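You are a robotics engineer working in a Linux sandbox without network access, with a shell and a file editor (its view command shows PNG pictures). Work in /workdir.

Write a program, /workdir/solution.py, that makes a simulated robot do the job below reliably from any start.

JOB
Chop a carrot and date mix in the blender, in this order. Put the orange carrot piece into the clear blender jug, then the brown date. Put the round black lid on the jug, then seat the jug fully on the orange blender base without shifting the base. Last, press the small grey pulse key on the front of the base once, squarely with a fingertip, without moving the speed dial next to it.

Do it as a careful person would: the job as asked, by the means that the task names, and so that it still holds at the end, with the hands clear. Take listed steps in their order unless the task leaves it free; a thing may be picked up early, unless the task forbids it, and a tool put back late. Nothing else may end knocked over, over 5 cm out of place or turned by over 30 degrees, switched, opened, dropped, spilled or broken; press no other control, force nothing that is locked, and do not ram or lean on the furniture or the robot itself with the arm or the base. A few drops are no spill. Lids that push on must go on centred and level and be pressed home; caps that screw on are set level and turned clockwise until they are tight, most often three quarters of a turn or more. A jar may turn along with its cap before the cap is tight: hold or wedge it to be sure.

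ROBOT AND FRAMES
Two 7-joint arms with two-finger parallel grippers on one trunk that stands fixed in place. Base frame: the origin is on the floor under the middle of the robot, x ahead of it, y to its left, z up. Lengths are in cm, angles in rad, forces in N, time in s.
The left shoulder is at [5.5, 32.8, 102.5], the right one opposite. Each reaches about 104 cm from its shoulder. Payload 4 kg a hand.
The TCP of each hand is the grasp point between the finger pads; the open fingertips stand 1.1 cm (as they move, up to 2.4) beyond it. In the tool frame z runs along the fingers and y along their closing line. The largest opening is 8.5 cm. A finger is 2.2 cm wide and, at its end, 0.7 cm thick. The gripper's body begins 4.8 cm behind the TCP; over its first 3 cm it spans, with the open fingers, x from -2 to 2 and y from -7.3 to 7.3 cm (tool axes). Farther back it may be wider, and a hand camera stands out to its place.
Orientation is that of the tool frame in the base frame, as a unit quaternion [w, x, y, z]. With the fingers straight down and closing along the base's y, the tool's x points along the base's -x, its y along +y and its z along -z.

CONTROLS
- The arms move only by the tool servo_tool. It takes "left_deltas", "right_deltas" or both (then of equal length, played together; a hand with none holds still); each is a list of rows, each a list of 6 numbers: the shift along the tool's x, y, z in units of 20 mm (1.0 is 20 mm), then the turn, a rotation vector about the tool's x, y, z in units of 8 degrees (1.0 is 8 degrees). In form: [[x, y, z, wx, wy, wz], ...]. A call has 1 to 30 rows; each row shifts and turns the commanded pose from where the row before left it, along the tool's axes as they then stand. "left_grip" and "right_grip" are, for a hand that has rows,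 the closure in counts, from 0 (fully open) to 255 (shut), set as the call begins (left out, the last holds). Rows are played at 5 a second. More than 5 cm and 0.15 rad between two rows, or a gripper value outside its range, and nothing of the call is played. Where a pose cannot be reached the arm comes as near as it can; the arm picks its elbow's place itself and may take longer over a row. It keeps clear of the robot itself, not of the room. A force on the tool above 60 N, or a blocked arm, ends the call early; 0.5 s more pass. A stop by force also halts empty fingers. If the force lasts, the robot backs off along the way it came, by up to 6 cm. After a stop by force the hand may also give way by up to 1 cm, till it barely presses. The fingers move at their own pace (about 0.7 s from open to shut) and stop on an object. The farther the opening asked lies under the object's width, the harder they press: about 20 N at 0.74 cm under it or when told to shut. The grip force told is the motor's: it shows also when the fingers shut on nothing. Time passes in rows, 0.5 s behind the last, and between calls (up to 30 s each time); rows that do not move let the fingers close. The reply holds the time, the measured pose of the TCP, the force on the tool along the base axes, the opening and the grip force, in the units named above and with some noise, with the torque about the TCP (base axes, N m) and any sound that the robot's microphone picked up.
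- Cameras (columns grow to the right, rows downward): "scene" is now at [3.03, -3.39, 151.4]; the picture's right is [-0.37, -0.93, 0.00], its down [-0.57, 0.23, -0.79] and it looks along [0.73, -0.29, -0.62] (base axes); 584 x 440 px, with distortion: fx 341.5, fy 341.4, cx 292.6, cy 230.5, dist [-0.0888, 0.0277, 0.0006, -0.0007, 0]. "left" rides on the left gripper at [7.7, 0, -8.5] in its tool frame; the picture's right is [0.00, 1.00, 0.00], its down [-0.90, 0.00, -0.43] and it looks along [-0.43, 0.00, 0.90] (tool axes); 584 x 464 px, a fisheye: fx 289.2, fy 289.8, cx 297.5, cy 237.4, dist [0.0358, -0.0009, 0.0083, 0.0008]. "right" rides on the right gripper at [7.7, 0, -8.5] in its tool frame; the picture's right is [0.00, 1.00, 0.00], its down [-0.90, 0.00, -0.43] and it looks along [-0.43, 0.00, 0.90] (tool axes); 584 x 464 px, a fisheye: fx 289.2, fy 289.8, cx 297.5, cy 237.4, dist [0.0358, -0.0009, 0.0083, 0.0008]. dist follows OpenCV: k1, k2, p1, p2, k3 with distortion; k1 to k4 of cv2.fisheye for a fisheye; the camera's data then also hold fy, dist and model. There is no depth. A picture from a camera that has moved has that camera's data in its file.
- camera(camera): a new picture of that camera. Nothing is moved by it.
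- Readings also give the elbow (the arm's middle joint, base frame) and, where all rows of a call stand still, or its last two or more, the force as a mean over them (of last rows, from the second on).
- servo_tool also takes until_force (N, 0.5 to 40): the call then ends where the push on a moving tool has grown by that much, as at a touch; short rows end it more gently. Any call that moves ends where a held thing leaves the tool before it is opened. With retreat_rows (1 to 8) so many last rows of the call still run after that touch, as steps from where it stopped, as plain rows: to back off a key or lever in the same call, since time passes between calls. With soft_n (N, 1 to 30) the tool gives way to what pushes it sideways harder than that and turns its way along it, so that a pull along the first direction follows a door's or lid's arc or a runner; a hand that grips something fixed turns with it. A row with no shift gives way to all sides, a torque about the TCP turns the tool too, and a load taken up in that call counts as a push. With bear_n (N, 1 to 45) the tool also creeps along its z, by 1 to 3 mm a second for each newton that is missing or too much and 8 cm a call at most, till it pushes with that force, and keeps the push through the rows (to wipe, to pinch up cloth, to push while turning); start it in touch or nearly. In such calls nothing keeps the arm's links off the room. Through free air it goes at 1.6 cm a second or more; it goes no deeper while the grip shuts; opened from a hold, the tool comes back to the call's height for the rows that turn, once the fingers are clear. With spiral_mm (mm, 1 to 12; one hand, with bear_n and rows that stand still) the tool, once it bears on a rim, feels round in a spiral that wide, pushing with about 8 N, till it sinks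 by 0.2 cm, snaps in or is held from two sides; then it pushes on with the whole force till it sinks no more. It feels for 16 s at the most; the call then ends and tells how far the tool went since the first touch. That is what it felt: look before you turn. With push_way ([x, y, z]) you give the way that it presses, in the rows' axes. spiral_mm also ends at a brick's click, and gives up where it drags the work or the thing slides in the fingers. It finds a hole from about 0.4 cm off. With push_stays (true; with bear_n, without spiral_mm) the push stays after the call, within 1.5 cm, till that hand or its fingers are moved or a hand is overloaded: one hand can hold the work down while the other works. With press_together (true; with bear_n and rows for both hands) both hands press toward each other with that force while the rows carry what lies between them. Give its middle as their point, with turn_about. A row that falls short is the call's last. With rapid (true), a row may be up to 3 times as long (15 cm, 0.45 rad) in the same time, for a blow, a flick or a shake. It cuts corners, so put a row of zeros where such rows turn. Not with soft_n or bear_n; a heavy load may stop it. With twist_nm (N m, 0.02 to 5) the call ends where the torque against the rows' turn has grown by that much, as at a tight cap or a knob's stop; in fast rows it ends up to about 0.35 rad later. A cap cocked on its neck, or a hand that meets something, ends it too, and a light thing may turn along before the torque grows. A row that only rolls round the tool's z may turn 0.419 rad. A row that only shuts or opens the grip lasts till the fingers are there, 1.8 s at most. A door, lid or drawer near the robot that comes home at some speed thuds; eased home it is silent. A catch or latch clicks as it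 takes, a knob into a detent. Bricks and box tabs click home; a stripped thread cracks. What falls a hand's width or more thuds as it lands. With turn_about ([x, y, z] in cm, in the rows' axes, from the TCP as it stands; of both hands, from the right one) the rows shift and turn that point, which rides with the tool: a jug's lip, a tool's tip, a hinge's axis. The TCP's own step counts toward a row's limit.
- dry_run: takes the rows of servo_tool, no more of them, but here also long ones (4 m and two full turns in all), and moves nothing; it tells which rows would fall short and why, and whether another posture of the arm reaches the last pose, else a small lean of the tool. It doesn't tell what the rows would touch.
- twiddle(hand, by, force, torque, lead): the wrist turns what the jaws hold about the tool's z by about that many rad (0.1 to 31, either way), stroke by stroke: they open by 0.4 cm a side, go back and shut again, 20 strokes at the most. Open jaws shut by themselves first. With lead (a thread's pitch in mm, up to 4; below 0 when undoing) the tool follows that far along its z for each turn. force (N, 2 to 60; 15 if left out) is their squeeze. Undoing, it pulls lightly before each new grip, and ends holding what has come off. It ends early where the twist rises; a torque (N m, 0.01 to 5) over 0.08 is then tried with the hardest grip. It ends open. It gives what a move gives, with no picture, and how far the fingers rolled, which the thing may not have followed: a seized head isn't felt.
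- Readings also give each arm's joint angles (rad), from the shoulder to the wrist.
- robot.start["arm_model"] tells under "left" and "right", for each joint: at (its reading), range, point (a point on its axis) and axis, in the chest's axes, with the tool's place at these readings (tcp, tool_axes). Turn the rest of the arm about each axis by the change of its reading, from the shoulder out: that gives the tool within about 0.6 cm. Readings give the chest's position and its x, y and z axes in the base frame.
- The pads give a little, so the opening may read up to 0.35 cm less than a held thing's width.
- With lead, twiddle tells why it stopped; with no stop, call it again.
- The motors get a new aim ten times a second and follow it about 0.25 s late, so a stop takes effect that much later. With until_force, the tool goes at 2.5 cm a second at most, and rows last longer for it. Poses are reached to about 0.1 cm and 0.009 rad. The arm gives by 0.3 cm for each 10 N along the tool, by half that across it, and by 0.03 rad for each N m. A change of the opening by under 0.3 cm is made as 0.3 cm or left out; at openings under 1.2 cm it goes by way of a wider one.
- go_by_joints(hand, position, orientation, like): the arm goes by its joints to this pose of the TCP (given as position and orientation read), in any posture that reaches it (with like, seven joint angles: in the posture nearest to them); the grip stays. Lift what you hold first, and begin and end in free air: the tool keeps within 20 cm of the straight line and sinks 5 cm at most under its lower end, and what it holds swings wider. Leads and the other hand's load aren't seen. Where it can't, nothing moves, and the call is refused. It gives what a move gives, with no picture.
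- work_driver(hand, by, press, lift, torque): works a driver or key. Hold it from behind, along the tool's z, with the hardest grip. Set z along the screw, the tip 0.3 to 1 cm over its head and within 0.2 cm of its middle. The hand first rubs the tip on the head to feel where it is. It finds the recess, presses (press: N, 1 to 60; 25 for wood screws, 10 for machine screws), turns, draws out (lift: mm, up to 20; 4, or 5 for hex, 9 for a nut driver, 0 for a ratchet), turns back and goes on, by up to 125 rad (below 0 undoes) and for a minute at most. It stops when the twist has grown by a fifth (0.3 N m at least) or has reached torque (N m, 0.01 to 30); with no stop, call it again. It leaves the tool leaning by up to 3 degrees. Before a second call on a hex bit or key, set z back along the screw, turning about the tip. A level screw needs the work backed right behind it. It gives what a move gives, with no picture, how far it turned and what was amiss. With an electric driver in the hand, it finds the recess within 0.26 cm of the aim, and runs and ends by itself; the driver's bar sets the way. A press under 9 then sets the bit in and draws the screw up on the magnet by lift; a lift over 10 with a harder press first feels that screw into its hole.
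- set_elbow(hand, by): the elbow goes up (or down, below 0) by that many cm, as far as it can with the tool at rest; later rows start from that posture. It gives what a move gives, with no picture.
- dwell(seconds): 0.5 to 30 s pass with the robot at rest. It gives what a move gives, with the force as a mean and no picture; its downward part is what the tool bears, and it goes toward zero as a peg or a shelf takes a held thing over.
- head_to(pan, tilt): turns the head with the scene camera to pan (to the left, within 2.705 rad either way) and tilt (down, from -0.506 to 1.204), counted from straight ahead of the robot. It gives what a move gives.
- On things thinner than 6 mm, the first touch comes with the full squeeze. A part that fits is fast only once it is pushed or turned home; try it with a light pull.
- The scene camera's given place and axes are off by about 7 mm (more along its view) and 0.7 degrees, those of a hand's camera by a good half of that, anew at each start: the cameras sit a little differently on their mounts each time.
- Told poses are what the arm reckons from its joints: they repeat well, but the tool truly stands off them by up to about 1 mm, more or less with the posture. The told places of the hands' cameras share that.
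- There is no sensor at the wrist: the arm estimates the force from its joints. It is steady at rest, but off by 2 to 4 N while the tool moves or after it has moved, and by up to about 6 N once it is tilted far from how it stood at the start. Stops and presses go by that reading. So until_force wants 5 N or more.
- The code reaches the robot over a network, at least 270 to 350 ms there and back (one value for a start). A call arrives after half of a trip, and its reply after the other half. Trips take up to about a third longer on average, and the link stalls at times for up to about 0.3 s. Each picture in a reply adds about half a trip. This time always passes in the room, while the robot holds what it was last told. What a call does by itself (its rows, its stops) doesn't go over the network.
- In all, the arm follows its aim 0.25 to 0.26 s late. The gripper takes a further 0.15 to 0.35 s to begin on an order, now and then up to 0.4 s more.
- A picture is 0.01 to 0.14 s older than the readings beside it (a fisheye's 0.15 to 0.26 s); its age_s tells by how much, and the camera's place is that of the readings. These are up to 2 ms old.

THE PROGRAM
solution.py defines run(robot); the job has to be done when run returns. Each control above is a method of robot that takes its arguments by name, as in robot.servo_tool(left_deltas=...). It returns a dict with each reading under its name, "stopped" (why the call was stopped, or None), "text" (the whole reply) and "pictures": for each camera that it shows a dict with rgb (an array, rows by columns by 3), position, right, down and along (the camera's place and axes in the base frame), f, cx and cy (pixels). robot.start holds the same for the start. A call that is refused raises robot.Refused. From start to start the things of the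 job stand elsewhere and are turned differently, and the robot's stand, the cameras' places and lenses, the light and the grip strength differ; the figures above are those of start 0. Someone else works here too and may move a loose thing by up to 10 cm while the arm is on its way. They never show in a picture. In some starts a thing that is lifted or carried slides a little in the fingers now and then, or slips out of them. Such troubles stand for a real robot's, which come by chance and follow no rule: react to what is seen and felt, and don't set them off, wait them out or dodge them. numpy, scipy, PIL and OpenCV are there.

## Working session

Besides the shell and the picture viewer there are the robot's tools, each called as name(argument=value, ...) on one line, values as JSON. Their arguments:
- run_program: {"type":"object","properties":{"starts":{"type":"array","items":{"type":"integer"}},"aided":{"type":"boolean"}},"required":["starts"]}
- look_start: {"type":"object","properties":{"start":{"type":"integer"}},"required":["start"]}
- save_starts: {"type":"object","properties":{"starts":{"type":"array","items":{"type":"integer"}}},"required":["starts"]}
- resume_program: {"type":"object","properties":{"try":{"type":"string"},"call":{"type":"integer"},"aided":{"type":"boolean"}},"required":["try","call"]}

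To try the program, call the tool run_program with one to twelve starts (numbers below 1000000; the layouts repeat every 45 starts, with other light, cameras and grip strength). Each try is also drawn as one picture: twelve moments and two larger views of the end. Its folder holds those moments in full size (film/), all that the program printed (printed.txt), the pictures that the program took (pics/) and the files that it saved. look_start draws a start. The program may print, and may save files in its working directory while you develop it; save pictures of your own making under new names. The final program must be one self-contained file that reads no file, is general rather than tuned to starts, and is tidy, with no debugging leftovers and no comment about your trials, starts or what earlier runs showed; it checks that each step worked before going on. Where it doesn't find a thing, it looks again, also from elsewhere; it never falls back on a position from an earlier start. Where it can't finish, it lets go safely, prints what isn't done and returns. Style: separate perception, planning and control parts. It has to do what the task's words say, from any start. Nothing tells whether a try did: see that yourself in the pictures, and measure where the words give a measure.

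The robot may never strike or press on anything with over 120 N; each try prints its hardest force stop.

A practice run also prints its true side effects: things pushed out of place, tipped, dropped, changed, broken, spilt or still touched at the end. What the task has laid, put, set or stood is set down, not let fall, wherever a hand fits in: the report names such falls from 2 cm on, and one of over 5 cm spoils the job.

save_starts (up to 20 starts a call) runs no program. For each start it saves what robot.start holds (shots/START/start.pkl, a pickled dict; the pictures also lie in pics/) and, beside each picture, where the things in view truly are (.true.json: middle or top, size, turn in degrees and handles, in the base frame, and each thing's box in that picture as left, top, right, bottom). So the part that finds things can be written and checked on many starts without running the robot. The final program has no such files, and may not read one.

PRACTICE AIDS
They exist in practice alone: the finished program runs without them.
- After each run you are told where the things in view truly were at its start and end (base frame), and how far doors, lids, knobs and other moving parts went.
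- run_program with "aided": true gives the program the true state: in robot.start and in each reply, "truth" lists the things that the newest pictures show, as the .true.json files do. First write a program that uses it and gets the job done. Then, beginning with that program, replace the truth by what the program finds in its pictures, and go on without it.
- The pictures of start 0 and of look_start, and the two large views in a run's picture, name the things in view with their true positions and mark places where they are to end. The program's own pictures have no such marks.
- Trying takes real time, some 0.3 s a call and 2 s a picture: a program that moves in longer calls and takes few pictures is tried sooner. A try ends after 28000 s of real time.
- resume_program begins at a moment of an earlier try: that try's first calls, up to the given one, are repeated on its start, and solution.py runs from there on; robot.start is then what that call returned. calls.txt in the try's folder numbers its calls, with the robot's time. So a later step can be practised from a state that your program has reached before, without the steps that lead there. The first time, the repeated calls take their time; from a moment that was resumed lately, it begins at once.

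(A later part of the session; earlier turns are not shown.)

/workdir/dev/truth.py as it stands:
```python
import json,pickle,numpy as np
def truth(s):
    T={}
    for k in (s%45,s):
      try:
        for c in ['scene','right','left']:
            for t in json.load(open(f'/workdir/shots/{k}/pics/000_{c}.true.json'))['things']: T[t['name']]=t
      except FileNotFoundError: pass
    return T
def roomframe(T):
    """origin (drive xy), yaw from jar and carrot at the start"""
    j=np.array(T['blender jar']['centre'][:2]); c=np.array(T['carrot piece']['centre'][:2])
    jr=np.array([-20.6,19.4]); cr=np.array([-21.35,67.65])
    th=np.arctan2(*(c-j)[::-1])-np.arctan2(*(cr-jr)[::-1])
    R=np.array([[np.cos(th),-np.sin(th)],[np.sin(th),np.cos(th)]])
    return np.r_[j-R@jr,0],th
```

```bash
cd /workdir; cat src/b1_view.py src/b2_shapes.py
```

```text
# ======================================================================================
# Perception: pictures and the matching of outlines
# ======================================================================================

GREY, ORANGE = 0, 1


def sample(image, pixels):
    """Values of an image at fractional pixels."""
    flat = pixels.reshape(-1, 2).astype(np.float32)
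    grid = np.resize(flat, (len(flat) // 1000 + 1, 1000, 2))
    values = cv2.remap(image, grid, None, cv2.INTER_LINEAR)
    return values.reshape((-1,) + image.shape[2:])[:len(flat)].reshape(pixels.shape[:-1] + image.shape[2:])


def told_camera(picture):
    axes = np.column_stack([picture["right"], picture["down"], picture["along"]])
    return Pose(np.array(picture["position"], float), turn(turn_vector(axes)))


class View:
    """A picture with its lens and its camera's place; parts hidden by the given balls are left out."""

    def __init__(self, picture, camera, white=np.ones(3), blockers=()):
        self.camera = camera
        self.eye = camera.p
        self.focal = np.array([picture["f"], picture.get("fy", picture["f"])])
        self.middle = np.array([picture["cx"], picture["cy"]])
        self.dist = np.array(picture.get("dist", np.zeros(5)), float)
        self.fisheye = picture.get("model") == "fisheye"
        self.rgb = (picture["rgb"] / white).astype(np.float32)
        red, green, blue = cv2.split(self.rgb)
        self.channels = np.dstack([(red + green + blue) / 3, (red - blue) / 2])
        self.blockers = list(blockers)
        self.free = self.free_pixels()

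    def without(self, blockers):
        view = copy(self)
        view.blockers = self.blockers + list(blockers)
        view.free = view.free_pixels()
        return view

    def project(self, points):
        local = self.camera.local(points)
        x, y, z = local[..., 0], local[..., 1], local[..., 2]
        radius, k = np.hypot(x, y) + 1e-9, self.dist
        if self.fisheye:
            t = np.arctan2(radius, z)
            s = t * t
            flat = local[..., :2] * (t * (1 + s * (k[0] + s * (k[1] + s * (k[2] + s * k[3])))) / radius)[..., None]
        else:
            z = np.maximum(z, 0.5 * radius)
            x, y, s = x / z, y / z, (radius / z) ** 2
            scale = 1 + s * (k[0] + s * (k[1] + s * k[4]))
            flat = np.stack([x * scale + 2 * k[2] * x * y + k[3] * (s + 2 * x * x),
                             y * scale + 2 * k[3] * x * y + k[2] * (s + 2 * y * y)], -1)
        return flat * self.focal + self.middle

    def rays(self, pixels):
        pixels = np.asarray(pixels, float)
        bent = ((pixels - self.middle) / self.focal).reshape(-1, 1, 2)
        undistort = cv2.fisheye.undistortPoints if self.fisheye else cv2.undistortPoints
        flat = undistort(bent, np.eye(3), self.dist).reshape(pixels.shape)
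        return unit(np.concatenate([flat, np.ones(pixels.shape[:-1] + (1,))], -1)) @ self.camera.R.T

    def on_level(self, pixels, height):
        rays = self.rays(pixels)
        return self.eye + rays * (height - self.eye[2]) / np.minimum(rays[..., 2:], -0.02)

    def free_pixels(self):
        rows, columns = self.rgb.shape[:2]
        rays = self.rays(np.dstack(np.meshgrid(np.arange(1.5, columns, 4), np.arange(1.5, rows, 4))))
        free = rays @ self.camera.R[:, 2] > np.cos(62 * DEG)
        for *place, radius in self.blockers:
            centre = place - self.eye
            if norm(centre) > radius + 2:
                free &= rays @ centre < np.sqrt(centre @ centre - radius ** 2)
        free[[0, -1]] = free[:, [0, -1]] = False
        return cv2.resize(free.astype(np.float32), (columns, rows))

    def sees(self, points):
        return sample(self.free, self.project(points)) > 0.5


@dataclass(eq=False)
class Edges:
    """Points on a thing's edges, with the edges' directions and their lighter sides (zero if not known)."""
    points: np.ndarray
    along: np.ndarray
    lighter: np.ndarray
    shown: np.ndarray = True
    channel: np.ndarray = GREY

    def __post_init__(self):
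        shape = np.broadcast_shapes(self.points.shape[:-1], np.shape(self.shown))
        self.points, self.along, self.lighter = (np.broadcast_to(v, shape + (3,))
                                                 for v in (self.points, self.along, self.lighter))
        self.shown, self.channel = np.broadcast_to(self.shown, shape), np.broadcast_to(self.channel, shape)

    def __add__(self, other):
        axis = self.points.ndim - 2
        return Edges(*(np.concatenate(pair, axis) for pair in zip(vars(self).values(), vars(other).values())))

    def pictured(self, view, pose):
        """Pixels, normals toward the lighter side, and which of the points can be seen."""
        pixels = view.project(pose.at(self.points))
        normals = unit(view.project(pose.at(self.points + 0.02 * self.along)) - pixels)[..., ::-1] * [1, -1]
        side = ((view.project(pose.at(self.points + 0.02 * self.lighter)) - pixels) * normals).sum(-1, keepdims=True)
        return pixels, np.where(side < 0, -normals, normals), self.shown & (sample(view.free, pixels) > 0.5)


@dataclass(eq=False)
class Match:
    """A fitted pose, the share of the outline's visible points that lie on edges, and their number.

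    It is not whole if the thing's turn was not seen, and not sure if something else might look as much like it."""
    pose: Pose
    support: float
    seen: int
    whole: bool = True
    sure: bool = True


def outline_scores(views, outline, poses, blur):
    """How well the pictures' edges run along an outline, for poses that each hold a list of places."""
    total, count = 0.0, 0.0
    for view in views:
        smooth = cv2.GaussianBlur(view.channels, (0, 0), blur)
        slopes = np.stack([cv2.Sobel(smooth, -1, 1, 0), cv2.Sobel(smooth, -1, 0, 1)], -1) / 8
        slopes = slopes / np.hypot(norm(slopes), 2.0 / blur)[..., None]
        slopes = slopes.reshape(slopes.shape[:2] + (4,)).astype(np.float32)
        sums, counts = [], []
        for pose in poses:
            pose = Pose(pose.p.reshape(-1, 1, 3), pose.R)
            edges = outline(pose.local(view.eye))
            pixels, normals, seen = edges.pictured(view, pose)
            both = sample(slopes, pixels)
            slope = np.where(edges.channel[..., None] == GREY, both[..., :2], both[..., 2:])
            across = (slope * normals).sum(-1)
            askew = np.abs(slope[..., 0] * normals[..., 1] - slope[..., 1] * normals[..., 0])
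            agree = np.maximum(np.where(edges.lighter.any(-1), across, np.abs(across)) - askew, 0)
            sums.append((agree * seen).sum(-1))
            counts.append(0.7 * seen.sum(-1) + 0.3 * edges.shown.sum(-1))
        total, count = total + np.array(sums), count + np.array(counts)
    return total / np.maximum(count, 1)


def nearest_edges(view, edges, pose, reach):
    """For each point of an outline, the sharpest edge within reach pixels across it."""
    pixels, normals, seen = edges.pictured(view, pose)
    steps = np.arange(-reach - 2, reach + 2.1, 0.5)
    line = pixels[:, None] + steps[:, None] * normals[:, None]
    sideways = (normals[:, ::-1] * [1, -1])[:, None]
    both = np.mean([sample(view.channels, line + k * sideways) for k in (-2, -1, 0, 1, 2)], 0)
    profile = np.where(edges.channel[:, None] == GREY, both[..., 0], both[..., 1])
    slope = 2 * ndimage.gaussian_filter1d(profile, 1.4, order=1, mode="nearest")
    slope = np.where(edges.lighter.any(-1)[:, None], slope, np.abs(slope))
    before, here, after, steps = slope[:, 3:-5], slope[:, 4:-4], slope[:, 5:-3], steps[4:-4]
    peaks = np.where((here >= before) & (here > after) & (here > 0.8), here, 0)
    best = np.arange(len(peaks)), np.argmax(np.sqrt(peaks) / (1 + (steps / reach) ** 2), 1)
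    bend = np.maximum(2 * here[best] - before[best] - after[best], 1e-6)
    offset = steps[best[1]] + 0.25 * np.clip((after[best] - before[best]) / bend, -1, 1)
    return pixels + offset[:, None] * normals, normals, np.minimum(peaks[best] / 3, 1) * seen, seen


def fit_outline(views, outline, guess, spread, reaches=(6, 4, 3, 2, 2), pivot=np.zeros(3)):
    """Move a pose till its outline lies on the pictures' edges; spread is the doubt in its shifts and turns."""
    spread = np.array(spread, float)
    loose = spread > 0

    def moved(x):
        change = np.zeros(6)
        change[loose] = x * spread[loose]
        return guess @ Pose(pivot + change[:3], turn(change[3:])) @ Pose(-pivot)

    def misses(pose):
        return np.concatenate([((view.project(pose.at(edges.points)) - pixels) * normals).sum(-1)
                               for view, edges, (pixels, normals, _, _) in zip(views, outlines, found)])

    x = np.zeros(loose.sum())
    for reach in reaches:
        outlines = [outline(moved(x).local(view.eye)) for view in views]
        found = [nearest_edges(view, edges, moved(x), reach) for view, edges in zip(views, outlines)]
        weights, seen = (np.concatenate([hits[k] for hits in found]) for k in (2, 3))
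        miss = misses(moved(x))
        slopes = np.column_stack([(misses(moved(x + 0.01 * axis)) - miss) / 0.01 for axis in np.eye(len(x))])
        step = np.zeros(len(x))
        for scale in np.geomspace(reach / 2, max(reach / 6, 0.4), 8):
            trust = weights / (1 + ((miss + slopes @ step) / scale) ** 2) ** 2 / max(scale, 0.7) ** 2
            step = -np.linalg.solve(slopes.T * trust @ slopes + np.eye(len(x)), slopes.T * trust @ miss + x)
        x = x + step
    pixels_per_cm = np.concatenate([view.focal[0] / norm(moved(x).at(edges.points) - view.eye)
                                    for view, edges in zip(views, outlines)])
    on_edge = (np.abs(misses(moved(x))) < np.maximum(1, 0.1 * pixels_per_cm)) * weights
    return Match(moved(x), on_edge.sum() / max(seen.sum(), 1), seen.sum())


def straight_edges(lines, spacing, **more):
    """Edges along lines, each given by its two ends and its lighter side."""
    rows = [(start + t * (end - start), unit(end - start), lighter) for start, end, lighter in np.array(lines, float)
            for t in np.linspace(0, 1, int(norm(end - start) / spacing) + 2)]
    return Edges(*np.array(rows).transpose(1, 0, 2), **more)


def mirrored(lines):
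    return np.concatenate([lines, np.multiply(lines, [1, -1, 1])])


def best_apart(scores, places, distance, count):
    """The numbers of the best scores whose places lie at least that distance apart."""
    scores, chosen = scores.copy(), []
    while len(chosen) < count and scores.max() > 0:
        chosen.append(np.argmax(scores))
        scores[norm(places - places[chosen[-1]]) < distance] = 0
    return chosen


# ======================================================================================
# Perception: the shapes of the things
# ======================================================================================

OPEN_GRIPPER = straight_edges(mirrored([
    [(-1.10, 4.26, 0.44), (-1.10, 4.26, -2.37), (0, -1, 0)], [(0.58, 4.26, 1.05), (-0.86, 4.26, 1.03), (0, -1, 1)],
    [(1.08, 4.45, 0.67), (1.08, 4.84, 0.71), (0, 0, 1)], [(1.21, 7.29, -4.80), (1.21, 7.02, -6.90), (0, 1, 0)],
    [(0.83, 3.15, -4.67), (0.83, 2.33, -5.63), (0, -1, 1)], [(1.71, 3.82, -5.77), (1.70, 2.88, -6.86), (0, 1, -1)],
    [(1.03, 0.76, -4.92), (1.03, 1.51, -4.91), (0, 0, 1)], [(1.04, 0.14, -5.09), (1.04, 0.63, -4.95), (0, 0, 1)],
    [(0.82, 1.76, -5.11), (0.83, 2.17, -5.38), (0, 1, 1)], [(0.70, 5.59, -0.17), (0.71, 5.59, -1.87), (0, 1, 0)]]), 0.2)

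# Each thing's frame has its origin in the middle of its underside. Round parts are given by radius and heights.
# The jug's x points to its handle; the base's x points from its front to its back.
LID_DISC = (7.93, 1.2, 2.45)
KNOB_RADIUS = 2.85
JUG_FOOT = (5.17, 0.0, 2.25)
JUG_FLOOR_RADIUS, JUG_SHADOW_RADIUS = 4.9, 6.5
JUG_WALL = ((4.97, 2.0), (7.47, 25.0))
JUG_HANDLE = ((7.6, 22.5), (9.2, 22.5), (10.3, 21.85), (10.6, 20.6), (10.6, 11.0), (9.8, 9.8), (6.8, 9.05))
HANDLE_RADIUS = 0.75
JUG_WEIGHT = 7.3
BASE_RING = (5.97, 6.34, 16.6, 18.1)
BASE_FOOT = (9.64, 9.73, 4.93)
# Each side of the control panel: where it meets the body (x, distance out) and its front edge (x, distance out).
PANEL_TOP = ((-8.45, 14.48), (-9.2, 14.55))
PANEL_BOTTOM = ((-9.4, -7.15), (-9.61, -7.2))
PANEL_SIDE = ((-9.19, 6.03), (-9.62, 5.85))
KEY_FACE = (-10.85, -4.0, 11.5)
KEY_RADIUS = 0.77
CARROT_HALF = np.array([2.75, 1.5, 1.45])
DATE_HALF = np.array([1.75, 0.8, 0.75])
PIECES = {"carrot": CARROT_HALF, "date": DATE_HALF}
LID_ON_JUG = Pose(UP * 23.8)
JUG_ON_BASE = Pose(UP * BASE_RING[2])

ROUND = heading(np.arange(48) * np.pi / 24)


def circle_edges(radius, height, lighter, **more):
    return Edges(ROUND * radius + UP * np.asarray(height)[..., None], np.cross(UP, ROUND), lighter, **more)


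def facing(eye, radius):
    """How far the eye stands outside each point of an upright round wall."""
    return (eye * ROUND).sum(-1) - radius


def lid_outline(eye):
    radius, low, high = LID_DISC
    return circle_edges(radius, np.where((facing(eye, radius) > 0) == (eye[..., 2] > low), low, high), ROUND)


def overhead(eye):
    return norm(eye[..., :2]) < 0.4 * eye[..., 2]


def foot_outline(eye):
    """The jug's foot is darker than the counter, but lighter than the shadow that rings it when seen from overhead."""
    radius, low, high = JUG_FOOT
    return (circle_edges(radius, np.where(facing(eye, radius) > 0, low, high), ROUND, shown=~overhead(eye))
            + circle_edges(radius, high, UP, shown=facing(eye, radius) > 0.3 * eye[..., 2])
            + circle_edges(JUG_FLOOR_RADIUS, high, -ROUND, shown=overhead(eye)))


def shadow_outline(eye):
    return circle_edges(JUG_SHADOW_RADIUS, JUG_FOOT[2], ROUND, shown=overhead(eye))


def wall_outline(eye):
    (low_radius, low), (high_radius, high) = JUG_WALL
    share = np.tile(np.linspace(0.05, 0.9, 12), 2)[:, None]
    radius_at_eye = low_radius + (high_radius - low_radius) * (eye[..., 2] - low) / (high - low)
    cosine = radius_at_eye / np.maximum(norm(eye[..., :2]), 1e-6)
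    out = heading(bearing(eye) + np.repeat([-1, 1], 12) * np.arccos(np.clip(cosine, -1, 1)))
    bottom, top = out * low_radius + UP * low, out * high_radius + UP * high
    return Edges(bottom + share * (top - bottom), unit(top - bottom), -out, cosine < 0.85)


def rim_outline(eye):
    radius, height = JUG_WALL[1]
    return circle_edges(radius, height, -ROUND, shown=facing(eye, radius) < 0)


def handle_outline(eye):
    corners = np.insert(JUG_HANDLE, 1, 0, axis=1)
    pieces = [(a + (k + 0.5) / count * (b - a), unit(b - a))
              for a, b, count in zip(corners, corners[1:], (2, 2, 2, 12, 2, 4)) for k in range(count)]
    middle, along = np.array(pieces * 2).transpose(1, 0, 2)
    to_eye = eye - middle
    to_eye = to_eye - along * (to_eye * along).sum(-1, keepdims=True)
    out = np.cross(along, unit(to_eye)) * np.repeat([-1, 1], len(pieces))[:, None]
    return Edges(middle + HANDLE_RADIUS * out, along, -out, norm(to_eye) > 0.3 * norm(eye - middle))


def base_outline(eye):
    inner, outer, floor, top = BASE_RING
    front, side, height = BASE_FOOT
    toward = (unit(eye * [1, 1, 0]) * ROUND).sum(-1)
    floor_shows = 2 * inner * np.abs(toward) * (eye[..., 2] - top) > 2.5 * norm(eye[..., :2])
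    edges = (circle_edges(outer, floor, ROUND, shown=(facing(eye, outer) > 3) & (eye[..., 2] > top))
             + circle_edges(inner, np.where(facing(eye, inner) > 0, top, floor), -ROUND, shown=floor_shows)
             + straight_edges([[(-front, -5.5, height), (-front, 5.5, height), UP]], 0.8, shown=eye[..., 0] < -14))
    for sign in (-1, 1):
        edges += straight_edges([[(-5.5, sign * side, height), (5.5, sign * side, height), UP]], 1.0,
                                shown=sign * eye[..., 1] > side + 5)
    left = np.array([0, 1.0, 0])
    for out, ends, rims in ((UP, (-4.8 * left, 4.8 * left), PANEL_TOP), (-UP, (-4.8 * left, 4.8 * left), PANEL_BOTTOM),
                            (left, (7.8 * UP, 13.2 * UP), PANEL_SIDE), (-left, (7.8 * UP, 13.2 * UP), PANEL_SIDE)):
        for (x, distance), side_shows in zip(rims, (True, False)):
            edges += straight_edges([[end + distance * out + [x, 0, 0] for end in ends] + [out]], 0.6,
                                    shown=((eye @ out > rims[0][1]) == side_shows) & (eye[..., 0] < -14))
    return Edges(edges.points, edges.along, edges.lighter, edges.shown, ORANGE)


def key_outline(eye):
    out = ROUND[::2, ::-1]
    return Edges(KEY_FACE + KEY_RADIUS * out, np.cross(out, [1, 0, 0]), -out, eye[..., 0] < KEY_FACE[0])


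def top_outline(eye):
    """The lid as it sits on the jug."""
    lid = lid_outline(LID_ON_JUG.local(eye))
    return Edges(LID_ON_JUG.at(lid.points), lid.along, lid.lighter)


def joined(*outlines):
    return lambda eye: sum((outline(eye) for outline in outlines[1:]), outlines[0](eye))
```

```bash
cd /workdir; cat src/b3_find.py; cat dev/t14.py; cat dev/build.sh dev/mall.sh dev/lg.sh dev/ed.py
```

```text
# ======================================================================================
# Perception: finding the things
# ======================================================================================

def find_mount_error(views, mount):
    """How a hand camera truly sits against its told place, from the open fingers in its pictures."""
    fingers = Edges(OPEN_GRIPPER.points - mount.p, OPEN_GRIPPER.along, OPEN_GRIPPER.lighter)
    steps = np.arange(-1, 1.01, 0.14)
    places = mount.p + np.stack(np.meshgrid(steps, steps, 1.5 * steps), -1).reshape(-1, 3)
    scores = outline_scores(views, lambda eye: fingers, [Pose(places)], 2.5)[0]
    matches = [fit_outline(views, lambda eye: fingers, Pose(places[i]), [0.3] * 3 + [0.005] * 3, (7, 5, 3, 2, 2))
               for i in best_apart(scores, places, 0.35, 4)]
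    best = max(matches, key=lambda match: match.support)
    return Match(mount.inverse() @ Pose(mount.p) @ best.pose.inverse() @ mount, best.support, best.seen)


def white_of(picture):
    """The colour in which a camera shows grey things."""
    pixels = picture["rgb"][::3, ::3].reshape(-1, 3).astype(float)
    pixels = pixels[pixels.mean(1) >= min(30, np.median(pixels.mean(1)))] + 1
    return np.median(pixels / pixels.mean(1, keepdims=True), 0)


def is_orange(rgb):
    red, green, blue = np.moveaxis(rgb, -1, 0)
    return (red > 1.75 * blue) & (red > 1.28 * green) & (green > 1.18 * blue) & (red > 45)


@dataclass(eq=False)
class Patch:
    """A level square to search, kept to the inside of a box if one is given, and how far things may lean on it."""
    centre: np.ndarray
    radius: float
    bounds: object = None
    lean: float = 0.0

    def grid(self, step):
        steps = np.arange(-self.radius, self.radius + step / 2, step)
        return self.centre + np.dstack([*np.meshgrid(steps, steps), np.zeros((len(steps), len(steps)))])

    def holds(self, points):
        return np.ones(points.shape[:-1], bool) if self.bounds is None else self.bounds.distance(points) <= 0

    def places(self, step):
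        points = self.grid(step).reshape(-1, 3)
        return points[self.holds(points)]


def likely_poses(view, outline, patch, yaws, count, step=0.8, height=0.0):
    """The upright poses on a patch at which the outline of a thing of that height matches a picture best."""
    places = patch.places(step)
    sights = unit(places[:, None] + np.outer([0, 0.5, 1], height * UP) - view.eye)
    places = places[(sights @ view.camera.R[:, 2]).max(1) > np.cos(60 * DEG)]
    if not len(places):
        return []
    blur = np.clip(0.45 * step * view.focal[0] / np.median(norm(places + height / 2 * UP - view.eye)), 1.2, 5)
    scores = outline_scores([view], outline, [Pose.upright(places, yaw) for yaw in yaws], blur)
    return [Pose.upright(places[i], yaws[np.argmax(scores[:, i])]) for i in best_apart(scores.max(0), places, 2.0, count)]


def best_match(matches, support, seen):
    return max((match for match in matches if match.support >= support and match.seen >= seen),
               key=lambda match: match.support, default=None)


def find_base(view, level, last=None):
    """The blender's base: where it last stood, or else among the large orange areas of a picture."""
    if last is not None and (match := best_match([refit_base(view, last)], 0.55, 70)):
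        return match
    orange = (is_orange(cv2.GaussianBlur(view.rgb, (0, 0), 1.0)) & (view.free > 0.5)).astype(np.uint8)
    _, _, stats, middles = cv2.connectedComponentsWithStats(cv2.morphologyEx(orange, cv2.MORPH_CLOSE, np.ones((15, 15))))
    matches = []
    for i in 1 + np.argsort(-stats[1:, 4])[:2]:
        spot = view.on_level(middles[i], level + 11)
        if stats[i, 4] * (norm(spot - view.eye) / view.focal[0]) ** 2 < 35:
            continue
        away = bearing(spot - view.eye)
        patch = Patch(spot + 4 * heading(away) - 11 * UP, 11)
        for guess in likely_poses(view, base_outline, patch, away + np.arange(-70, 71, 14) * DEG, 3, 1.0, 18):
            matches.append(refit_base(view, guess))
    return best_match(matches, 0.5, 70)


def refit_base(view, guess):
    return fit_outline([view], joined(base_outline, key_outline), guess, (1.5, 1.5, 0.5, 0, 0, 0.15), (8, 5, 3, 2, 2))


def find_jug(view, patch, lidded, last=None):
    """The standing jug; where its handle is not seen it keeps its last turn."""
    body = joined(foot_outline, wall_outline, top_outline if lidded else rim_outline)
    yaws = [last.yaw if last else 0.0]
    guesses = [guess for rough in likely_poses(view, joined(body, shadow_outline), patch, yaws, 3, height=25)
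               for guess in likely_poses(view, body, Patch(rough.p, 2.25), yaws, 1, 0.25, 25)] + ([last] if last else [])
    matches = [fit_outline([view], body, guess, (1, 1, 0.3, patch.lean, patch.lean, 0), (8, 5, 3, 2, 2))
               for guess in guesses]
    match = best_match(matches, 0.4, 50)
    if match is None:
        return None
    turns = [match.pose @ Pose.upright(np.zeros(3), angle) for angle in np.arange(0, 360, 3) * DEG]
    blur = np.clip(0.25 * view.focal[0] / norm(match.pose.p + 16 * UP - view.eye), 1.2, 5)
    guess = turns[np.argmax(outline_scores([view], handle_outline, turns, blur))]
    support = 0.45 if last and guess.gap_to(last, 10) < 3 else 0.65
    handle = best_match([fit_outline([view], handle_outline, guess, (0.2, 0.2, 0.2, 0, 0, 0.06))], support, 24)
    if handle is None:
        sure = overhead(view.eye - match.pose.p) or (match.support > 0.62 and match.seen > 75)
        return replace(match, whole=False, sure=sure)
    return fit_outline([view], joined(body, handle_outline), handle.pose, (0.5, 0.5, 0.2, patch.lean, patch.lean, 0.06))


def find_hooked_jug(view, guess):
    """The jug with the fingers in its handle; its foot can only have strayed along them or downward."""
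    outline = joined(wall_outline, top_outline, handle_outline, foot_outline)
    matches = [fit_outline([view], outline, guess.shifted(guess.R @ [0, along, -down]), (0.2, 0.5, 0.4, 0.04, 0.015, 0.015),
                           (20, 12, 8, 5, 3, 3), 16 * UP) for along, down in ((0, 0), (0, 0.7), (-0.6, 0), (0.6, 0))]
    match = best_match(matches, 0.42, 30)
    return match and replace(match, pose=Pose(guess.at(guess.local(match.pose.p) * [0, 1, 1]), guess.R))


def find_lid(view, patch):
    """The lid, lying with its knob up."""
    matches = [fit_outline([view], lid_outline, guess, (1, 1, 0.15 + 10 * patch.lean, patch.lean, patch.lean, 0),
                           (10, 6, 4, 3, 2, 2)) for guess in likely_poses(view, lid_outline, patch, [0.0], 3)]
    return best_match([match for match in matches if is_black_disc(view, match.pose)], 0.5, 20)


def find_held_lid(view, guess):
    """The lid in the fingers, where it may have slid or sagged."""
    matches = [fit_outline([view], lid_outline, guess.shifted(guess.R @ [along, 0, -down]), (0.6, 0.15, 0.5, 0.01, 0.06, 0),
                           (14, 8, 4, 3, 2)) for along in (0, -1, 1) for down in (0, 1)]
    return best_match(matches, 0.5, 14)


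def find_lid_on_jug(view, jug):
    """The jug by its own outline, and the pose of the lid on it."""
    own = joined(foot_outline, wall_outline, handle_outline)
    match = find_jug(view, Patch(jug.p, 4), True, jug)
    if match is None or not match.whole:
        return None
    jug = best_match([fit_outline([view], own, match.pose, (0.5, 0.5, 0.2, 0, 0, 0.06))], 0.5, 80)
    lid = find_lid(view, Patch(match.pose.at(LID_ON_JUG.p), 4, lean=0.06))
    return jug and lid and (jug.pose, lid.pose)


def find_jug_on_base(view, jug, base):
    jug, base = find_jug(view, Patch(jug.p, 4, lean=0.06), True, jug), find_base(view, base.p[2], base)
    return jug and base and jug.whole and (base.pose, jug.pose)


def is_black_disc(view, lid):
    shades = []
    for radii in ((2, 4, 5.5, 7), (9.5, 11)):
        points = lid.at(np.vstack([ROUND * radius + 2 * UP for radius in radii]))
        shades.append(sample(view.channels, view.project(points))[view.sees(points), GREY])
    return min(map(len, shades)) > 20 and np.percentile(shades[0], 80) < 0.72 * np.median(shades[1])


def top_view(view, patch, height, step):
    """A patch as seen from above at some height: its points, their colours and which of them are seen."""
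    points = patch.grid(step) + UP * height
    return points, sample(cv2.GaussianBlur(view.rgb, (0, 0), 0.8), view.project(points)), view.sees(points)


def spot_shape(view, points, height, depth):
    """The pose and half sizes of a thing that covers these points of a top view, its depth smeared along the sight."""
    middle = points.mean(0)
    slant = (middle - view.eye)[:2] / (view.eye - middle)[2]
    spreads, axes = np.linalg.eigh(np.cov(points[:, :2].T) - np.outer(slant, slant) * depth ** 2 / 12)
    return Pose.upright(middle - height * UP, bearing(axes[:, 1])), 2 * np.sqrt(np.maximum(spreads[::-1], 0))


def find_carrot(view, patch, step=0.15):
    """The carrot piece: an orange spot of its size that is wholly in view."""
    length, radius, height = CARROT_HALF
    points, colours, seen = top_view(view, patch, height, step)
    labels, _ = ndimage.label(ndimage.binary_opening(is_orange(colours), iterations=3))
    matches = []
    for number, box in enumerate(ndimage.find_objects(labels), 1):
        inside = labels[box] == number
        pose, _ = spot_shape(view, points[box][inside], height, 2 * height)
        share = inside.sum() * step ** 2 / (4 * length * radius) * unit(view.eye - pose.at(height * UP))[2]
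        if patch.holds(pose.p) and seen[box][inside].mean() > 0.8:
            matches.append(Match(pose, min(share, 1 / share), inside.sum()))
    return best_match(matches, 0.4, 1)


def find_date(view, patch, step=0.2):
    """The date: a spot of its size that is darker and browner than all around it."""
    points, colours, seen = top_view(view, patch, DATE_HALF[2], step)
    red, green, blue = cv2.split(cv2.GaussianBlur(colours, (0, 0), 0.2 / step) + 1)
    shade, redness = green + blue, 2 * red / (green + blue)
    tone = np.log(redness ** 3 / shade)
    shifts = np.round(ROUND[::3, :2] * 2.8 / step).astype(int)
    around = np.sort([np.roll(shade, shift, (0, 1)) for shift in shifts], 0)[2:6].mean(0)
    darkness = (1 - shade / around) * np.clip((redness - 1.06) / 0.1, 0, 1) * seen * patch.holds(points)
    matches = []
    for i in best_apart(darkness.ravel() - 0.25, points.reshape(-1, 3), 3.0, 5):
        distance = norm(points - points.reshape(-1, 3)[i])
        contrast = tone - np.median(tone[np.abs(distance - 3) < 0.5])
        labels, _ = ndimage.label((contrast > 0.6 * contrast[distance < 1].max()) & (redness > 1.06))
        inside = (labels == labels.flat[i]) & (labels > 0)
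        if inside.sum() * step ** 2 > 1 and np.median(redness[inside]) < 1.5:
            pose, (length, radius) = spot_shape(view, points[inside], DATE_HALF[2], 1.3)
            if 1.1 < length < 2.3 and radius < 1.5:
                score = np.median(contrast[inside])
                matches.append(Match(pose, score, inside.sum(), sure=score > 1.1 and unit(view.eye - pose.p)[2] > 0.52))
    return best_match(matches, 0.7, 1)


def find_piece(name, view, patch):
    return (find_carrot if name == "carrot" else find_date)(view, patch)


def find_in_jug(name, view, jug):
    floor = jug.at(JUG_FOOT[2] * UP)
    return find_piece(name, view, Patch(floor, 9, Column(floor - UP, JUG_FLOOR_RADIUS, 10)))


from lib import *
def torque(c,q,grip,w=7.3,hand=1.25):
    tcp,R,J,A=c.forward(q); m=0
    for a,b,t,k in ((1,3,.25,1.16),(1,3,.78,1.16),(3,5,.24,.93),(3,5,.86,.68)): m=m+k*(J[:,a]+t*(J[:,b]-J[:,a])-J[:,1])
    for p,k in (((0,0,-26.4),.68),((1,0,-17.5),.5),((.5,0,-10),hand),(grip,w/9.81)): m=m+k*(tcp+R@np.array(p)-J[:,1])
    return np.abs((np.cross(m,-UP)*A[:,1]).sum(-1))*.0981
if __name__=='__main__':
  for hand in (1.0,1.25,1.5):
    G={s:hook_poses(s)[-1].inverse().at([.8,0,12]) for s in (1,-1)}
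    th=[torque(Chain(st(k),h),np.array(q),G[1],hand=hand) for k,h,q in ((15,'right',[[0.539, 0.925, 0.084, 0.867, -1.175, -0.541, -0.67],[0.534, 0.95, 0.079, 0.815, -1.215, -0.531, -0.62]]),(6,'left',[[0.365, 0.972, -0.304, 0.803, 2.08, 0.717, -0.154],[0.368, 0.996, -0.304, 0.75, 2.056, 0.703, -0.115]]))]
    print(hand,th)
  for k in (15,27,32,6):
    T=truth(k); o,t=roomframe(T); F=Pose.upright(o+UP*84.9,t); K=Kitchen(); K.lay_out(F); K.things={'base':F}
    for h in SIDES:
      c=Chain(st(k),h)
      for s in (1,-1):
        row=[]
        for yaw in range(-210,-60,15) if s==1 else range(60,210,15):
            P=F@Pose.upright(UP*19.5,yaw*DEG)@hook_poses(s)[-1]
            q,ok=c.reach(RANDOM.uniform([-2.8,-1.3,-2.8,.5,-1.6,-.6,-2.6],[2.8,1.3,2.8,2.3,1.6,1.9,2.6],(300,7)),P.p[None],P.R[None],40); q=q[ok]
            if not len(q): continue
            q=q[ArmPlanner(c,q[0],hand_balls(8.5),[],[]).gaps(q,K.obstacles({})).min(1)>.3]
            if not len(q): continue
            tq=torque(c,q,G[s]); i=np.argmin(tq); row.append('%d: %.1f (up %.1f, dr %.1f q4 %.1f)'%(yaw,tq[i],tq[np.argmin(c.droop(q))],c.droop(q)[i],q[i,3]))
        if row: print(k,h,s,'; '.join(row))
cd /workdir; if [ "$1" = final ]; then cat src/*.py > solution.py; else cat src/*.py dev/rec.py $1 > solution.py; fi; python -c "import ast;ast.parse(open('/workdir/solution.py').read())"; wc -l solution.py
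cd /workdir/dev; (./py mock.py $(seq 0 2 44) > o0.txt 2>&1 & ./py mock.py $(seq 1 2 43) > o1.txt 2>&1; wait); cat o0.txt o1.txt | tr -d "'" | sed ':a;N;$!ba;s/\n     / /g; s/servo: [0-9]*, //g; s/, pics: [0-9]*//g'
# lg.sh run start from-step [n]
sed -n "/=== STEP $3/,\$p" /workdir/runs/$(printf %03d $1)_start$2/log.txt | sed 's/stopped in row/row/; s/the force on the tool changed by as much as was asked.*/TOUCH/; s/  */ /g' | cut -c1-${W:-150} | head -${4:-60}
def sub(p,*pairs):
    p=p if p[0]=='/' else '/workdir/src/'+p; s=open(p).read()
    for a,b in zip(pairs[::2],pairs[1::2]):
        assert s.count(a)==1,(p,a,s.count(a)); s=s.replace(a,b)
    open(p,'w').write(s)
def block(p,start,end,new):
    p='/workdir/src/'+p; s=open(p).read(); assert s.count(start)==1,(start,s.count(start)); a=s.index(start); b=s.index(end,a+1) if end else len(s)
    open(p,'w').write(s[:a]+new+s[b:])
```

```bash
cd /workdir; cat dev/mock.py dev/mock_more.py dev/rec.py dev/sum.py; cat dev/lib.py
```

```text
"""Kinematic mock: python mock.py start [start...]; perfect perception. env MOVE=name: displace that thing."""
import sys,time
sys.path.insert(0,'/workdir/dev')
import lib
from lib import *
NAMES={'base':'blender drive','jug':'blender jar','lid':'blender lid','carrot':'carrot piece','date':'date'}
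V=int(os.environ.get('V',0))
class Mock:
    class Refused(Exception): pass
    def __init__(s,k,rng):
        s.start=st(k%45); T=truth(k%45); o,th=roomframe(T); s.F=F=Pose.upright(o+UP*84.9,th)
        s.T={'base':F,'jug':F@Pose.upright([-19,21,0],-135*DEG),'carrot':F@Pose.upright([-21.3,67.6,0],80*DEG),'lid':Pose.upright(TP_(T,'blender lid').p),'date':TP_(T,'date')}
        for n in os.environ.get('MOVE','').split():
            for _ in range(1000):
                P=s.T[n].shifted(heading(rng.uniform(0,7))*rng.uniform(5,10)); l=F.local(P.p); r={'jug':7.5,'lid':8,'base':11}.get(n,2.5)
                K=Kitchen(); K.lay_out(F); K.things={m:v for m,v in s.T.items() if m!=n}
                if l[0]>-27+r*.6 and min(o.distance(P.p+6*UP*(n!='x')*.3) for o in K.zones[2:]+[x for _,x in K.solids()])>r: break
            s.T[n]=P if n=='lid' else P.turned(UP*rng.uniform(-.35,.35),P.p); print(' moved',n,l[:2],round((s.T[n].yaw-F.yaw)/DEG))
        s.ch={h:Chain(s.start,h) for h in SIDES}; s.q={h:np.array(s.start[h+'_joint angles']) for h in SIDES}; s.w={h:8.5 for h in SIDES}
        s.K=Kitchen(); s.K.lay_out(F); s.gap=(99,''); s.n={'servo':0,'joints':0,'pics':0}; s.t=0; s.step=''; s.q0=dict(s.q); s.held=None
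    def check(s,h,q):
        if np.abs(q-s.q0[h]).max()<.05: return
        c,r=s.ch[h].balls(q,hand_balls(s.w[h]))
        for i,z in enumerate(s.K.zones[2:]):
            g=(z.distance(c)-r).min()
            if g<s.gap[0]: s.gap=(round(float(g),1),h,i,s.step)
    def force(s,h,P):
        a=s.cook.machine.holder('jug')
        if not a or a.side!=h: return np.zeros(3)
        p=s.T['base'].local((P@a.load.grip).p); return -7.3*UP*(p[2]>(16.6 if norm(p[:2])<3 else 0))
    def reply(s,text=''):
        r={'stopped':None,'text':text}
        for h in SIDES:
            P=s.ch[h].pose(s.q[h]); r.update({h+'_position':P.p,h+'_orientation':np.roll(Rotation.from_matrix(P.R).as_quat(),1),h+'_joint angles':s.q[h],h+'_gripper_width':s.w[h],h+'_ft_force':s.force(h,P)})
        return r
    def servo_tool(s,**a):
        h='left' if 'left_deltas' in a else 'right'; P=s.ch[h].pose(s.q[h]); s.n['servo']+=1; assert len(a[h+'_deltas'])<=30
        if h+'_grip' in a:
            s.w[h]=8.5*(1-a[h+'_grip']/255)
            if s.w[h]==0:
                for n,w in(('carrot',2.8),('date',1.8),('lid',5.7)):
                    if n in s.cook.kitchen.loose and norm(s.T[n].p+UP*(5 if n=='lid' else 2)-P.p)<2.8: s.w[h]=w
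                if norm(s.T['jug'].at([10.6,0,17])-P.p)<2: s.w[h]=1.5
        for r in a[h+'_deltas']:
            r=np.array(r); assert norm(r[:3])*2<5 and norm(r[3:])*8*DEG<.15
            P=P@Pose(r[:3]*2,turn(r[3:]*8*DEG)); s.q[h]=s.ch[h].reach(s.q[h][None],P.p[None],P.R[None],5)[0][0]; s.check(h,s.q[h]); s.t+=.2
        s.t+=.9
        k=s.T['base'].local(P.at([0,0,2.45]))-KEY_FACE
        return s.reply('heard: click' if .25<k[0]<1 and norm(k[1:])<1 else '')
    def dwell(s,**a): return s.reply()
    def go_by_joints(s,hand,position,orientation,like):
        q=np.array(like); s.n['joints']+=1; s.t+=np.abs(q-s.q[hand]).max()/.35+1
        for t in np.linspace(0,1,20): s.check(hand,s.q[hand]+t*(q-s.q[hand]))
        s.q[hand]=q; return s.reply()
    def head_to(s,**a): return s.reply()
    def camera(s,camera): s.n['pics']+=1; return {'pictures':{camera:None}}
class FV:
    def __init__(s,c,arms):
        s.c=c; s.first=False
        if c=='scene': s.eye=np.array([3,0,151.])
        else: P=[a for a in arms if a.side==c][0].pose; s.eye=P.at([7.7,0,-8.5]); s.ax=P.R@[-.43,0,.9]
def view(self,c,pic,arms): v=FV(c,arms); v.first=pic is not None; return v
Eyes.view=view
def find(self,name,v,anywhere):
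    if v.first and os.environ.get('BLIND'): return None
    if name!='base' and self.frame is None: return None
    P=M.T[name]
    if v.c=='scene': return Match(P.shifted(RANDOM.normal(0,.6,3)*[1,1,0]),1,100)
    return Match(P,1,100) if unit(P.p+UP*{'jug':12,'base':10}.get(name,0)-v.eye)@v.ax>.55 else None
Kitchen.find=find
_e=Kitchen.expect
def expect(self,name,pose): _e(self,name,pose); M.T[name]=self.things[name]
Kitchen.expect=expect
lib.find_held_lid=lib.find_hooked_jug=lambda v,g,*a: Match(g,1,100)
exec(open('/workdir/dev/mock_more.py').read())
_fp=ArmPlanner.first_passable
def fp(self,plans):
    p,r=_fp(self,plans)
    if p is not None:
        M.worst[M.step]=max(M.worst.get(M.step,0),round(float(p.cost),1)); R=M.F.R.T@p.option.poses[0].R
        if V: print('  ',M.step,'LR'[int(self.chain.shoulder[1]<0)],'cost %.2f (%.2f)'%(p.cost,p.option.cost),'lead',p.lead and len(p.lead),'route',r and len(r),M.F.local(p.option.poses[0].p).round(),'yaw %d pitch %d'%(bearing(R[:,2])/DEG,-np.arcsin(R[2,2].clip(-1,1))/DEG),p.postures[0],'%.0fs'%(time.process_time()-t0))
    elif V: print('   no plan',len(plans))
    return p,r
ArmPlanner.first_passable=fp
_a=Cook.attempt
def att(self,step,tries):
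    M.cook=self; M.step=getattr(step,'__name__',None) or step.args[0]; _a(self,step,tries); M.arms+=self.machine.arms[0].side[0]
Cook.attempt=att
for k in map(int,sys.argv[1:]):
    M=Mock(k,np.random.default_rng(k)); M.worst={}; M.arms=''; t0=time.process_time(); print(k,round(M.F.yaw/DEG),end=' ')
    run(M); print('    ',M.arms,M.n,'t %d cpu %d'%(M.t,time.process_time()-t0),'gap',M.gap,list(M.worst.values()),flush=True)
FV.fisheye=False
def view(self,c,pic,arms,*a): v=FV(c,arms); v.first=pic is not None; return v
Eyes.view=view
Mock.camera=lambda s,camera:(s.n.__setitem__('pics',s.n['pics']+1),{'pictures':{camera:None},'text':''})[1]
lib.find_in_jug=lambda *a,**k: True
lib.find_lid_on_jug=lambda v,jug:(M.T['jug'],M.T['jug']@LID_ON_JUG)
lib.find_jug_on_base=lambda v,jug,base:(base,jug)
_st=Mock.servo_tool
def st2(s,**a):
    r=_st(s,**a)
    if a.get('until_force')==12: r['stopped']='changed by as much as was asked'
    return r
Mock.servo_tool=st2


# ---------------- dev recorder
import pickle as _pk, time as _tm, builtins as _bi, io as _io
np.set_printoptions(precision=2, suppress=True, linewidth=200)
_run = run
class _R: pass
_S = _R(); _S.T = {}; _S.fresh = {}; _S.shots = []; _S.t = 0; _S.step = ''; _S.cook = None; _S.log = open('log.txt', 'w')
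def _log(*a):
    _bi.print('%5.0f' % _S.t, *a, file=_S.log, flush=True)
def print(*a):
    _bi.print(*a); _log('PRINT', *a)
def _loc(p):
    F = _S.cook and _S.cook.kitchen.frame
    return np.round(F.local(p) if F else np.array(p), 1)
def _true(name, T):
    n = {'base': 'blender drive', 'jug': 'blender jar', 'lid': 'blender lid', 'carrot': 'carrot piece', 'date': 'date'}[name]
    if n not in T: return None
    t = T[n]; c = np.array(t['centre'] if 'centre' in t else t['top'], float); y = t['yaw'] * DEG
    if name == 'jug':
        y += np.pi / 2
        if 'blender beater' in T: return np.array(T['blender beater']['centre']), UP * 3.1, y, t['tilt']
        return c, np.array([2.3, 0, 12.55]), y, t['tilt']
    if name == 'base': return c, UP * 16.6, y + np.pi / 2, 0
    return c, UP * {'lid': 2.6, 'carrot': 1.4, 'date': .9}[name], y + {'lid': 0, 'carrot': 79, 'date': -4}[name] * DEG, t['tilt']
def _err(name, m, T):
    if m is None: return 'none'
    s = 's%.2f n%d%s' % (m.support, m.seen, '' if m.whole else ' nohandle'); t = _true(name, T)
    if t is None: return s + ' at %s yaw %d tilt %.1f' % (_loc(m.pose.p), m.pose.yaw / DEG, m.pose.tilt / DEG)
    dy = wrap(m.pose.yaw - t[2]) / DEG
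    if name in PIECES: dy = (dy + 90) % 180 - 90
    return s + ' err %s' % (m.pose.at(t[1]) - t[0]) + (' %.0fdeg' % dy if name != 'lid' else '') + (' tilt %.1f/%d' % (m.pose.tilt / DEG, t[3]) if m.pose.tilt > 1e-4 else '')
class _Proxy:
    def __init__(s, r): s.r = r; s.start = r.start; s.Refused = r.Refused; s.note(r.start)
    def note(s, rep):
        _S.t = rep.get('time', _S.t)
        if rep.get('truth') is not None and rep.get('pictures'):
            _S.fresh = {t['name']: t for t in rep['truth']}; _S.T.update(_S.fresh)
    def __getattr__(s, name):
        def f(**a):
            try: rep = getattr(s.r, name)(**a)
            except s.Refused as e: _log('REFUSED', name, str(e)[:200], np.array(a.get('like', []))); raise
            s.note(rep)
            h = a.get('hand') or ('left' if 'left_deltas' in a else 'right' if 'right_deltas' in a else None)
            if h:
                extra = [l[:130] for l in rep['text'].split('\n') if not l.startswith(('left_', 'right_', 'chest', 'head', 'time', 'left joints', 'right joints', 'stops so far'))]
                what = 'JOINTS err %.2f q %s' % (np.abs(np.array(rep[h + '_joint angles']) - a['like']).max(), np.array(a['like'])) if 'like' in a else 'servo %d %s' % (len(a.get(h + '_deltas', [])), ' '.join('%s=%s' % (k[-5:], v) for k, v in a.items() if 'deltas' not in k))
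                _log('  ', h[0].upper(), what, _loc(rep[h + '_position']), 'F', np.array(rep[h + '_ft_force']), *(['T', np.array(rep[h + '_ft_torque'])] if _S.cook.machine.holder('jug') else []), 'w', rep[h + '_gripper_width'], *(['!!'] + extra if extra else []))
            return rep
        return f
_v = Eyes.view
def _view(self, camera, picture, arms, *a):
    v = _v(self, camera, picture, arms, *a); v.number = len(_S.shots); v.T = _S.fresh; v.name = camera; K = _S.cook.kitchen
    P = lambda p: None if p is None else (p.p, p.R)
    pic = dict(picture); pic['rgb'] = cv2.imencode('.png', picture['rgb'])[1]
    _S.shots.append(dict(cam=camera, pic=pic, camera=P(v.camera), white=np.median(self.whites[camera], 0), blockers=np.array(v.blockers), T=_S.fresh, allT=dict(_S.T), step=_S.step, t=_S.t,
        things={k: P(p) for k, p in K.things.items()}, frame=P(K.frame), lidded=K.lidded, loose=list(K.loose), tools={a.side: P(a.pose) for a in arms}, w={a.side: a.opening for a in arms},
        loads={a.side: a.load and (a.load.name, P(a.load.grip)) for a in arms}))
    _log('PIC', v.number, camera, 'eye', _loc(v.eye))
    return v
Eyes.view = _view
_f = Kitchen.find
def _find(self, name, view, *a, **k):
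    m = _f(self, name, view, *a, **k)
    t = _true(name, view.T)
    if m is not None or (t is not None and view.sees(t[0])): _log('      see', view.number, view.name[0], name, _err(name, m, view.T))
    return m
Kitchen.find = _find
def _wrap(fn, name):
    def g(view, *a, **k):
        m = fn(view, *a, **k); _log('      HELD', view.number, fn.__name__, _err(name, m, view.T)); return m
    return g
find_held_lid = _wrap(find_held_lid, 'lid'); find_hooked_jug = _wrap(find_hooked_jug, 'jug')
_si = sits_in
def sits_in(pose, seat, play):
    ok = _si(pose, seat, play); _log('      SITS', ok, pose.p - seat.p, 'tilt %.1f' % (pose.tilt / DEG), [(n, _S.fresh[n].get('centre', _S.fresh[n].get('top')), _S.fresh[n].get('tilt')) for n in ('blender lid', 'blender jar mouth', 'blender drive') if n in _S.fresh]); return ok
_fj = find_in_jug
def find_in_jug(name, view, jug):
    m = _fj(name, view, jug); _log('      INJUG', view.number, name, _err(name, m, view.T)); return m
_fp = ArmPlanner.first_passable
def _first(self, plans):
    p, r = _fp(self, plans)
    if p is None: _log('NOPLAN', len(plans)); return p, r
    F = _S.cook.kitchen.frame; R = (F.R.T if F else np.eye(3)) @ p.option.poses[0].R
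    _log('plan', 'LR'[int(self.chain.shoulder[1] < 0)], 'cost %.2f (%.2f)' % (p.cost, p.option.cost), 'lead', p.lead and len(p.lead), 'route', r and len(r), 'yaw %d pitch %d' % (bearing(R[:, 2]) / DEG, -np.arcsin(R[2, 2].clip(-1, 1)) / DEG), p.postures[0])
    return p, r
ArmPlanner.first_passable = _first
_a = Cook.attempt
def _att(self, step, tries):
    _S.cook = self; _S.step = getattr(step, '__name__', None) or step.args[0]; _log('=== STEP', _S.step); return _a(self, step, tries)
Cook.attempt = _att
def run(robot):
    t0 = _tm.time()
    try: _run(_Proxy(robot))
    finally:
        _pk.dump(_S.shots, open('shots.pkl', 'wb')); print('t %d real %d cpu %d pics %d' % (_S.t, _tm.time() - t0, _tm.process_time(), len(_S.shots)))
# sum.py run : troubles + notable events per start
import sys,glob,re
for d in sorted(glob.glob('/workdir/runs/%03d_start*'%int(sys.argv[1])),key=lambda d:int(d.split('start')[1])):
    try: L=open(d+'/log.txt').read().split('\n')
    except OSError: continue
    steps=[l.split()[0] for l in L if '=== STEP' in l]
    print(d.split('_')[-1],'steps@',' '.join(steps),'lowerings',sum('servo 16 force=12' in l and ' T ' in l for l in L),'refused',sum('REFUSED' in l for l in L),'noplan',sum('NOPLAN' in l for l in L))
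    for l in L:
        if 'PRINT Tr' in l or 'leant' in l or 'blocked' in l or 'limit' in l or 'left the tool' in l or 'SITS False' in l or 'reach' in l or ('JOINTS err' in l and float(l.split('err')[1].split()[0])>.3): print('   ',re.sub(r'  +',' ',l)[:190])
import glob,pickle,json,sys,os
for _f in sorted(glob.glob('/workdir/src/*.py')): exec(compile(open(_f).read(),_f,'exec'))
from sheet import sheet,gam
from truth import truth,roomframe
np.set_printoptions(precision=2,suppress=True,linewidth=170)
def st(k): return pickle.load(open(f'/workdir/shots/{k}/start.pkl','rb'))
STARTS=list(range(45))+[45,47,71,90,116]
def tp(state,h):
    w,x,y,z=state[h+'_orientation']; return Pose(np.array(state[h+'_position'],float),Rotation.from_quat([x,y,z,w]).as_matrix())
def u8(v,g=.6): return gam(np.clip(v.rgb,0,255),g).copy()
def draw(v,items,k=2,crop=None,g=.6,size=None):
    """items: (outline,pose[,colour])"""
    P=[]
    for it in items:
        e=it[0](it[1].local(v.eye)); p,n,s=e.pictured(v,it[1]); P.append((p[s],it[2] if len(it)>2 else (0,255,0)))
    im=u8(v,g); o=np.zeros(2)
    if crop is not None:
        if np.isscalar(crop):
            a=np.vstack([p for p,_ in P]) if sum(len(p) for p,_ in P) else np.array([[0,0],[580,460]]); c=(a.min(0)+a.max(0))/2; r=(a.max(0)-a.min(0)).max()/2+crop; crop=(c[0]-r,c[1]-r,c[0]+r,c[1]+r)
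        o=np.array(crop[:2],float); wh=np.array(crop[2:])-o
    else: wh=np.array(im.shape[1::-1])
    if size: k=size/wh.max()
    im=cv2.warpAffine(im,np.array([[k,0,-k*o[0]],[0,k,-k*o[1]]],float),tuple(np.round(wh*k).astype(int)),flags=cv2.INTER_CUBIC)
    for p,c in P:
        for u in (p-o)*k: cv2.circle(im,(int(u[0]*16),int(u[1]*16)),16,c,-1,cv2.LINE_AA,4)
    return im
ERR0={'right':Pose(np.array([-.11,-.035,-.4]),turn(np.array([-.5,.1,-.33])/100)),'left':Pose(np.array([.46,.48,.28]),turn(np.array([-.38,.15,.46])/100)),'scene':Pose(np.zeros(3))}
def shots(r): return pickle.load(open(glob.glob(f'/workdir/runs/{r}_*')[0]+'/shots.pkl','rb'))
def view0(s): return View(s['pic'],told_camera(s['pic'])@ERR0[s['cam']])
def circ(r,h,n=60):
    a=np.arange(n)*2*np.pi/n; E=Edges(heading(a)*r+UP*h,heading(a+np.pi/2),heading(a)); return lambda eye:E
def TP_(T,name):
    t=T[name]; c=np.array(t['centre'] if 'centre' in t else t['top'],float); y=t['yaw']*DEG
    if name=='blender jar': y+=np.pi/2; return Pose.upright(c-2.3*heading(y)-UP*12.55,y)
    if name=='blender drive': return Pose.upright(c-UP*16.6,y+np.pi/2)
    return Pose.upright(c-UP*{'blender lid':2.6,'carrot piece':1.4,'date':.9}[name],y)

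class Shot:
    def __init__(s,d):
        s.__dict__.update(d); P=lambda x: None if x is None else Pose(*x)
        s.things={k:P(v) for k,v in d['things'].items()}; s.tools={k:P(v) for k,v in d['tools'].items()}; s.frame=P(d['frame']); s.camera=P(d['camera'])
    @property
    def picture(s): return dict(s.pic,rgb=cv2.imdecode(s.pic['rgb'],1))
    @property
    def view(s): return View(s.picture,s.camera,s.white,s.blockers)
    @property
    def kitchen(s):
        K=Kitchen(); s.frame and K.lay_out(s.frame); K.things=dict(s.things); K.lidded=s.lidded; return K
    def true(s,n):
        T=s.allT
        if n=='jug' and 'blender beater' in s.T: return Pose.upright(np.array(T['blender beater']['centre'])-3.1*UP,(T['blender jar']['yaw']+90)*DEG)
        return TP_(T,{'base':'blender drive','jug':'blender jar','lid':'blender lid','carrot':'carrot piece','date':'date'}[n])
def rec(r): return [Shot(d) for d in shots('%03d'%int(r))]
def rec(r,k=None):
    return [Shot(d) for d in pickle.load(open(glob.glob('/workdir/runs/%03d_start%s'%(int(r),'*' if k is None else k))[0]+'/shots.pkl','rb'))]
def true_jug(T):
    if 'blender jar' not in T or 'blender jar mouth' not in T: return None
    y=(T['blender jar']['yaw']+90)*DEG; m=np.array(T['blender jar mouth']['top']); c=np.array(T['blender jar']['centre'])
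    z=UP
    for _ in range(4):
        x=unit(heading(y)-z*(heading(y)@z)); z=unit(m-T['blender beater']['centre']) if 'blender beater' in T else unit(m-(c-2.3*x))
    return Pose(m-25*z,np.column_stack([x,np.cross(z,x),z]))
```

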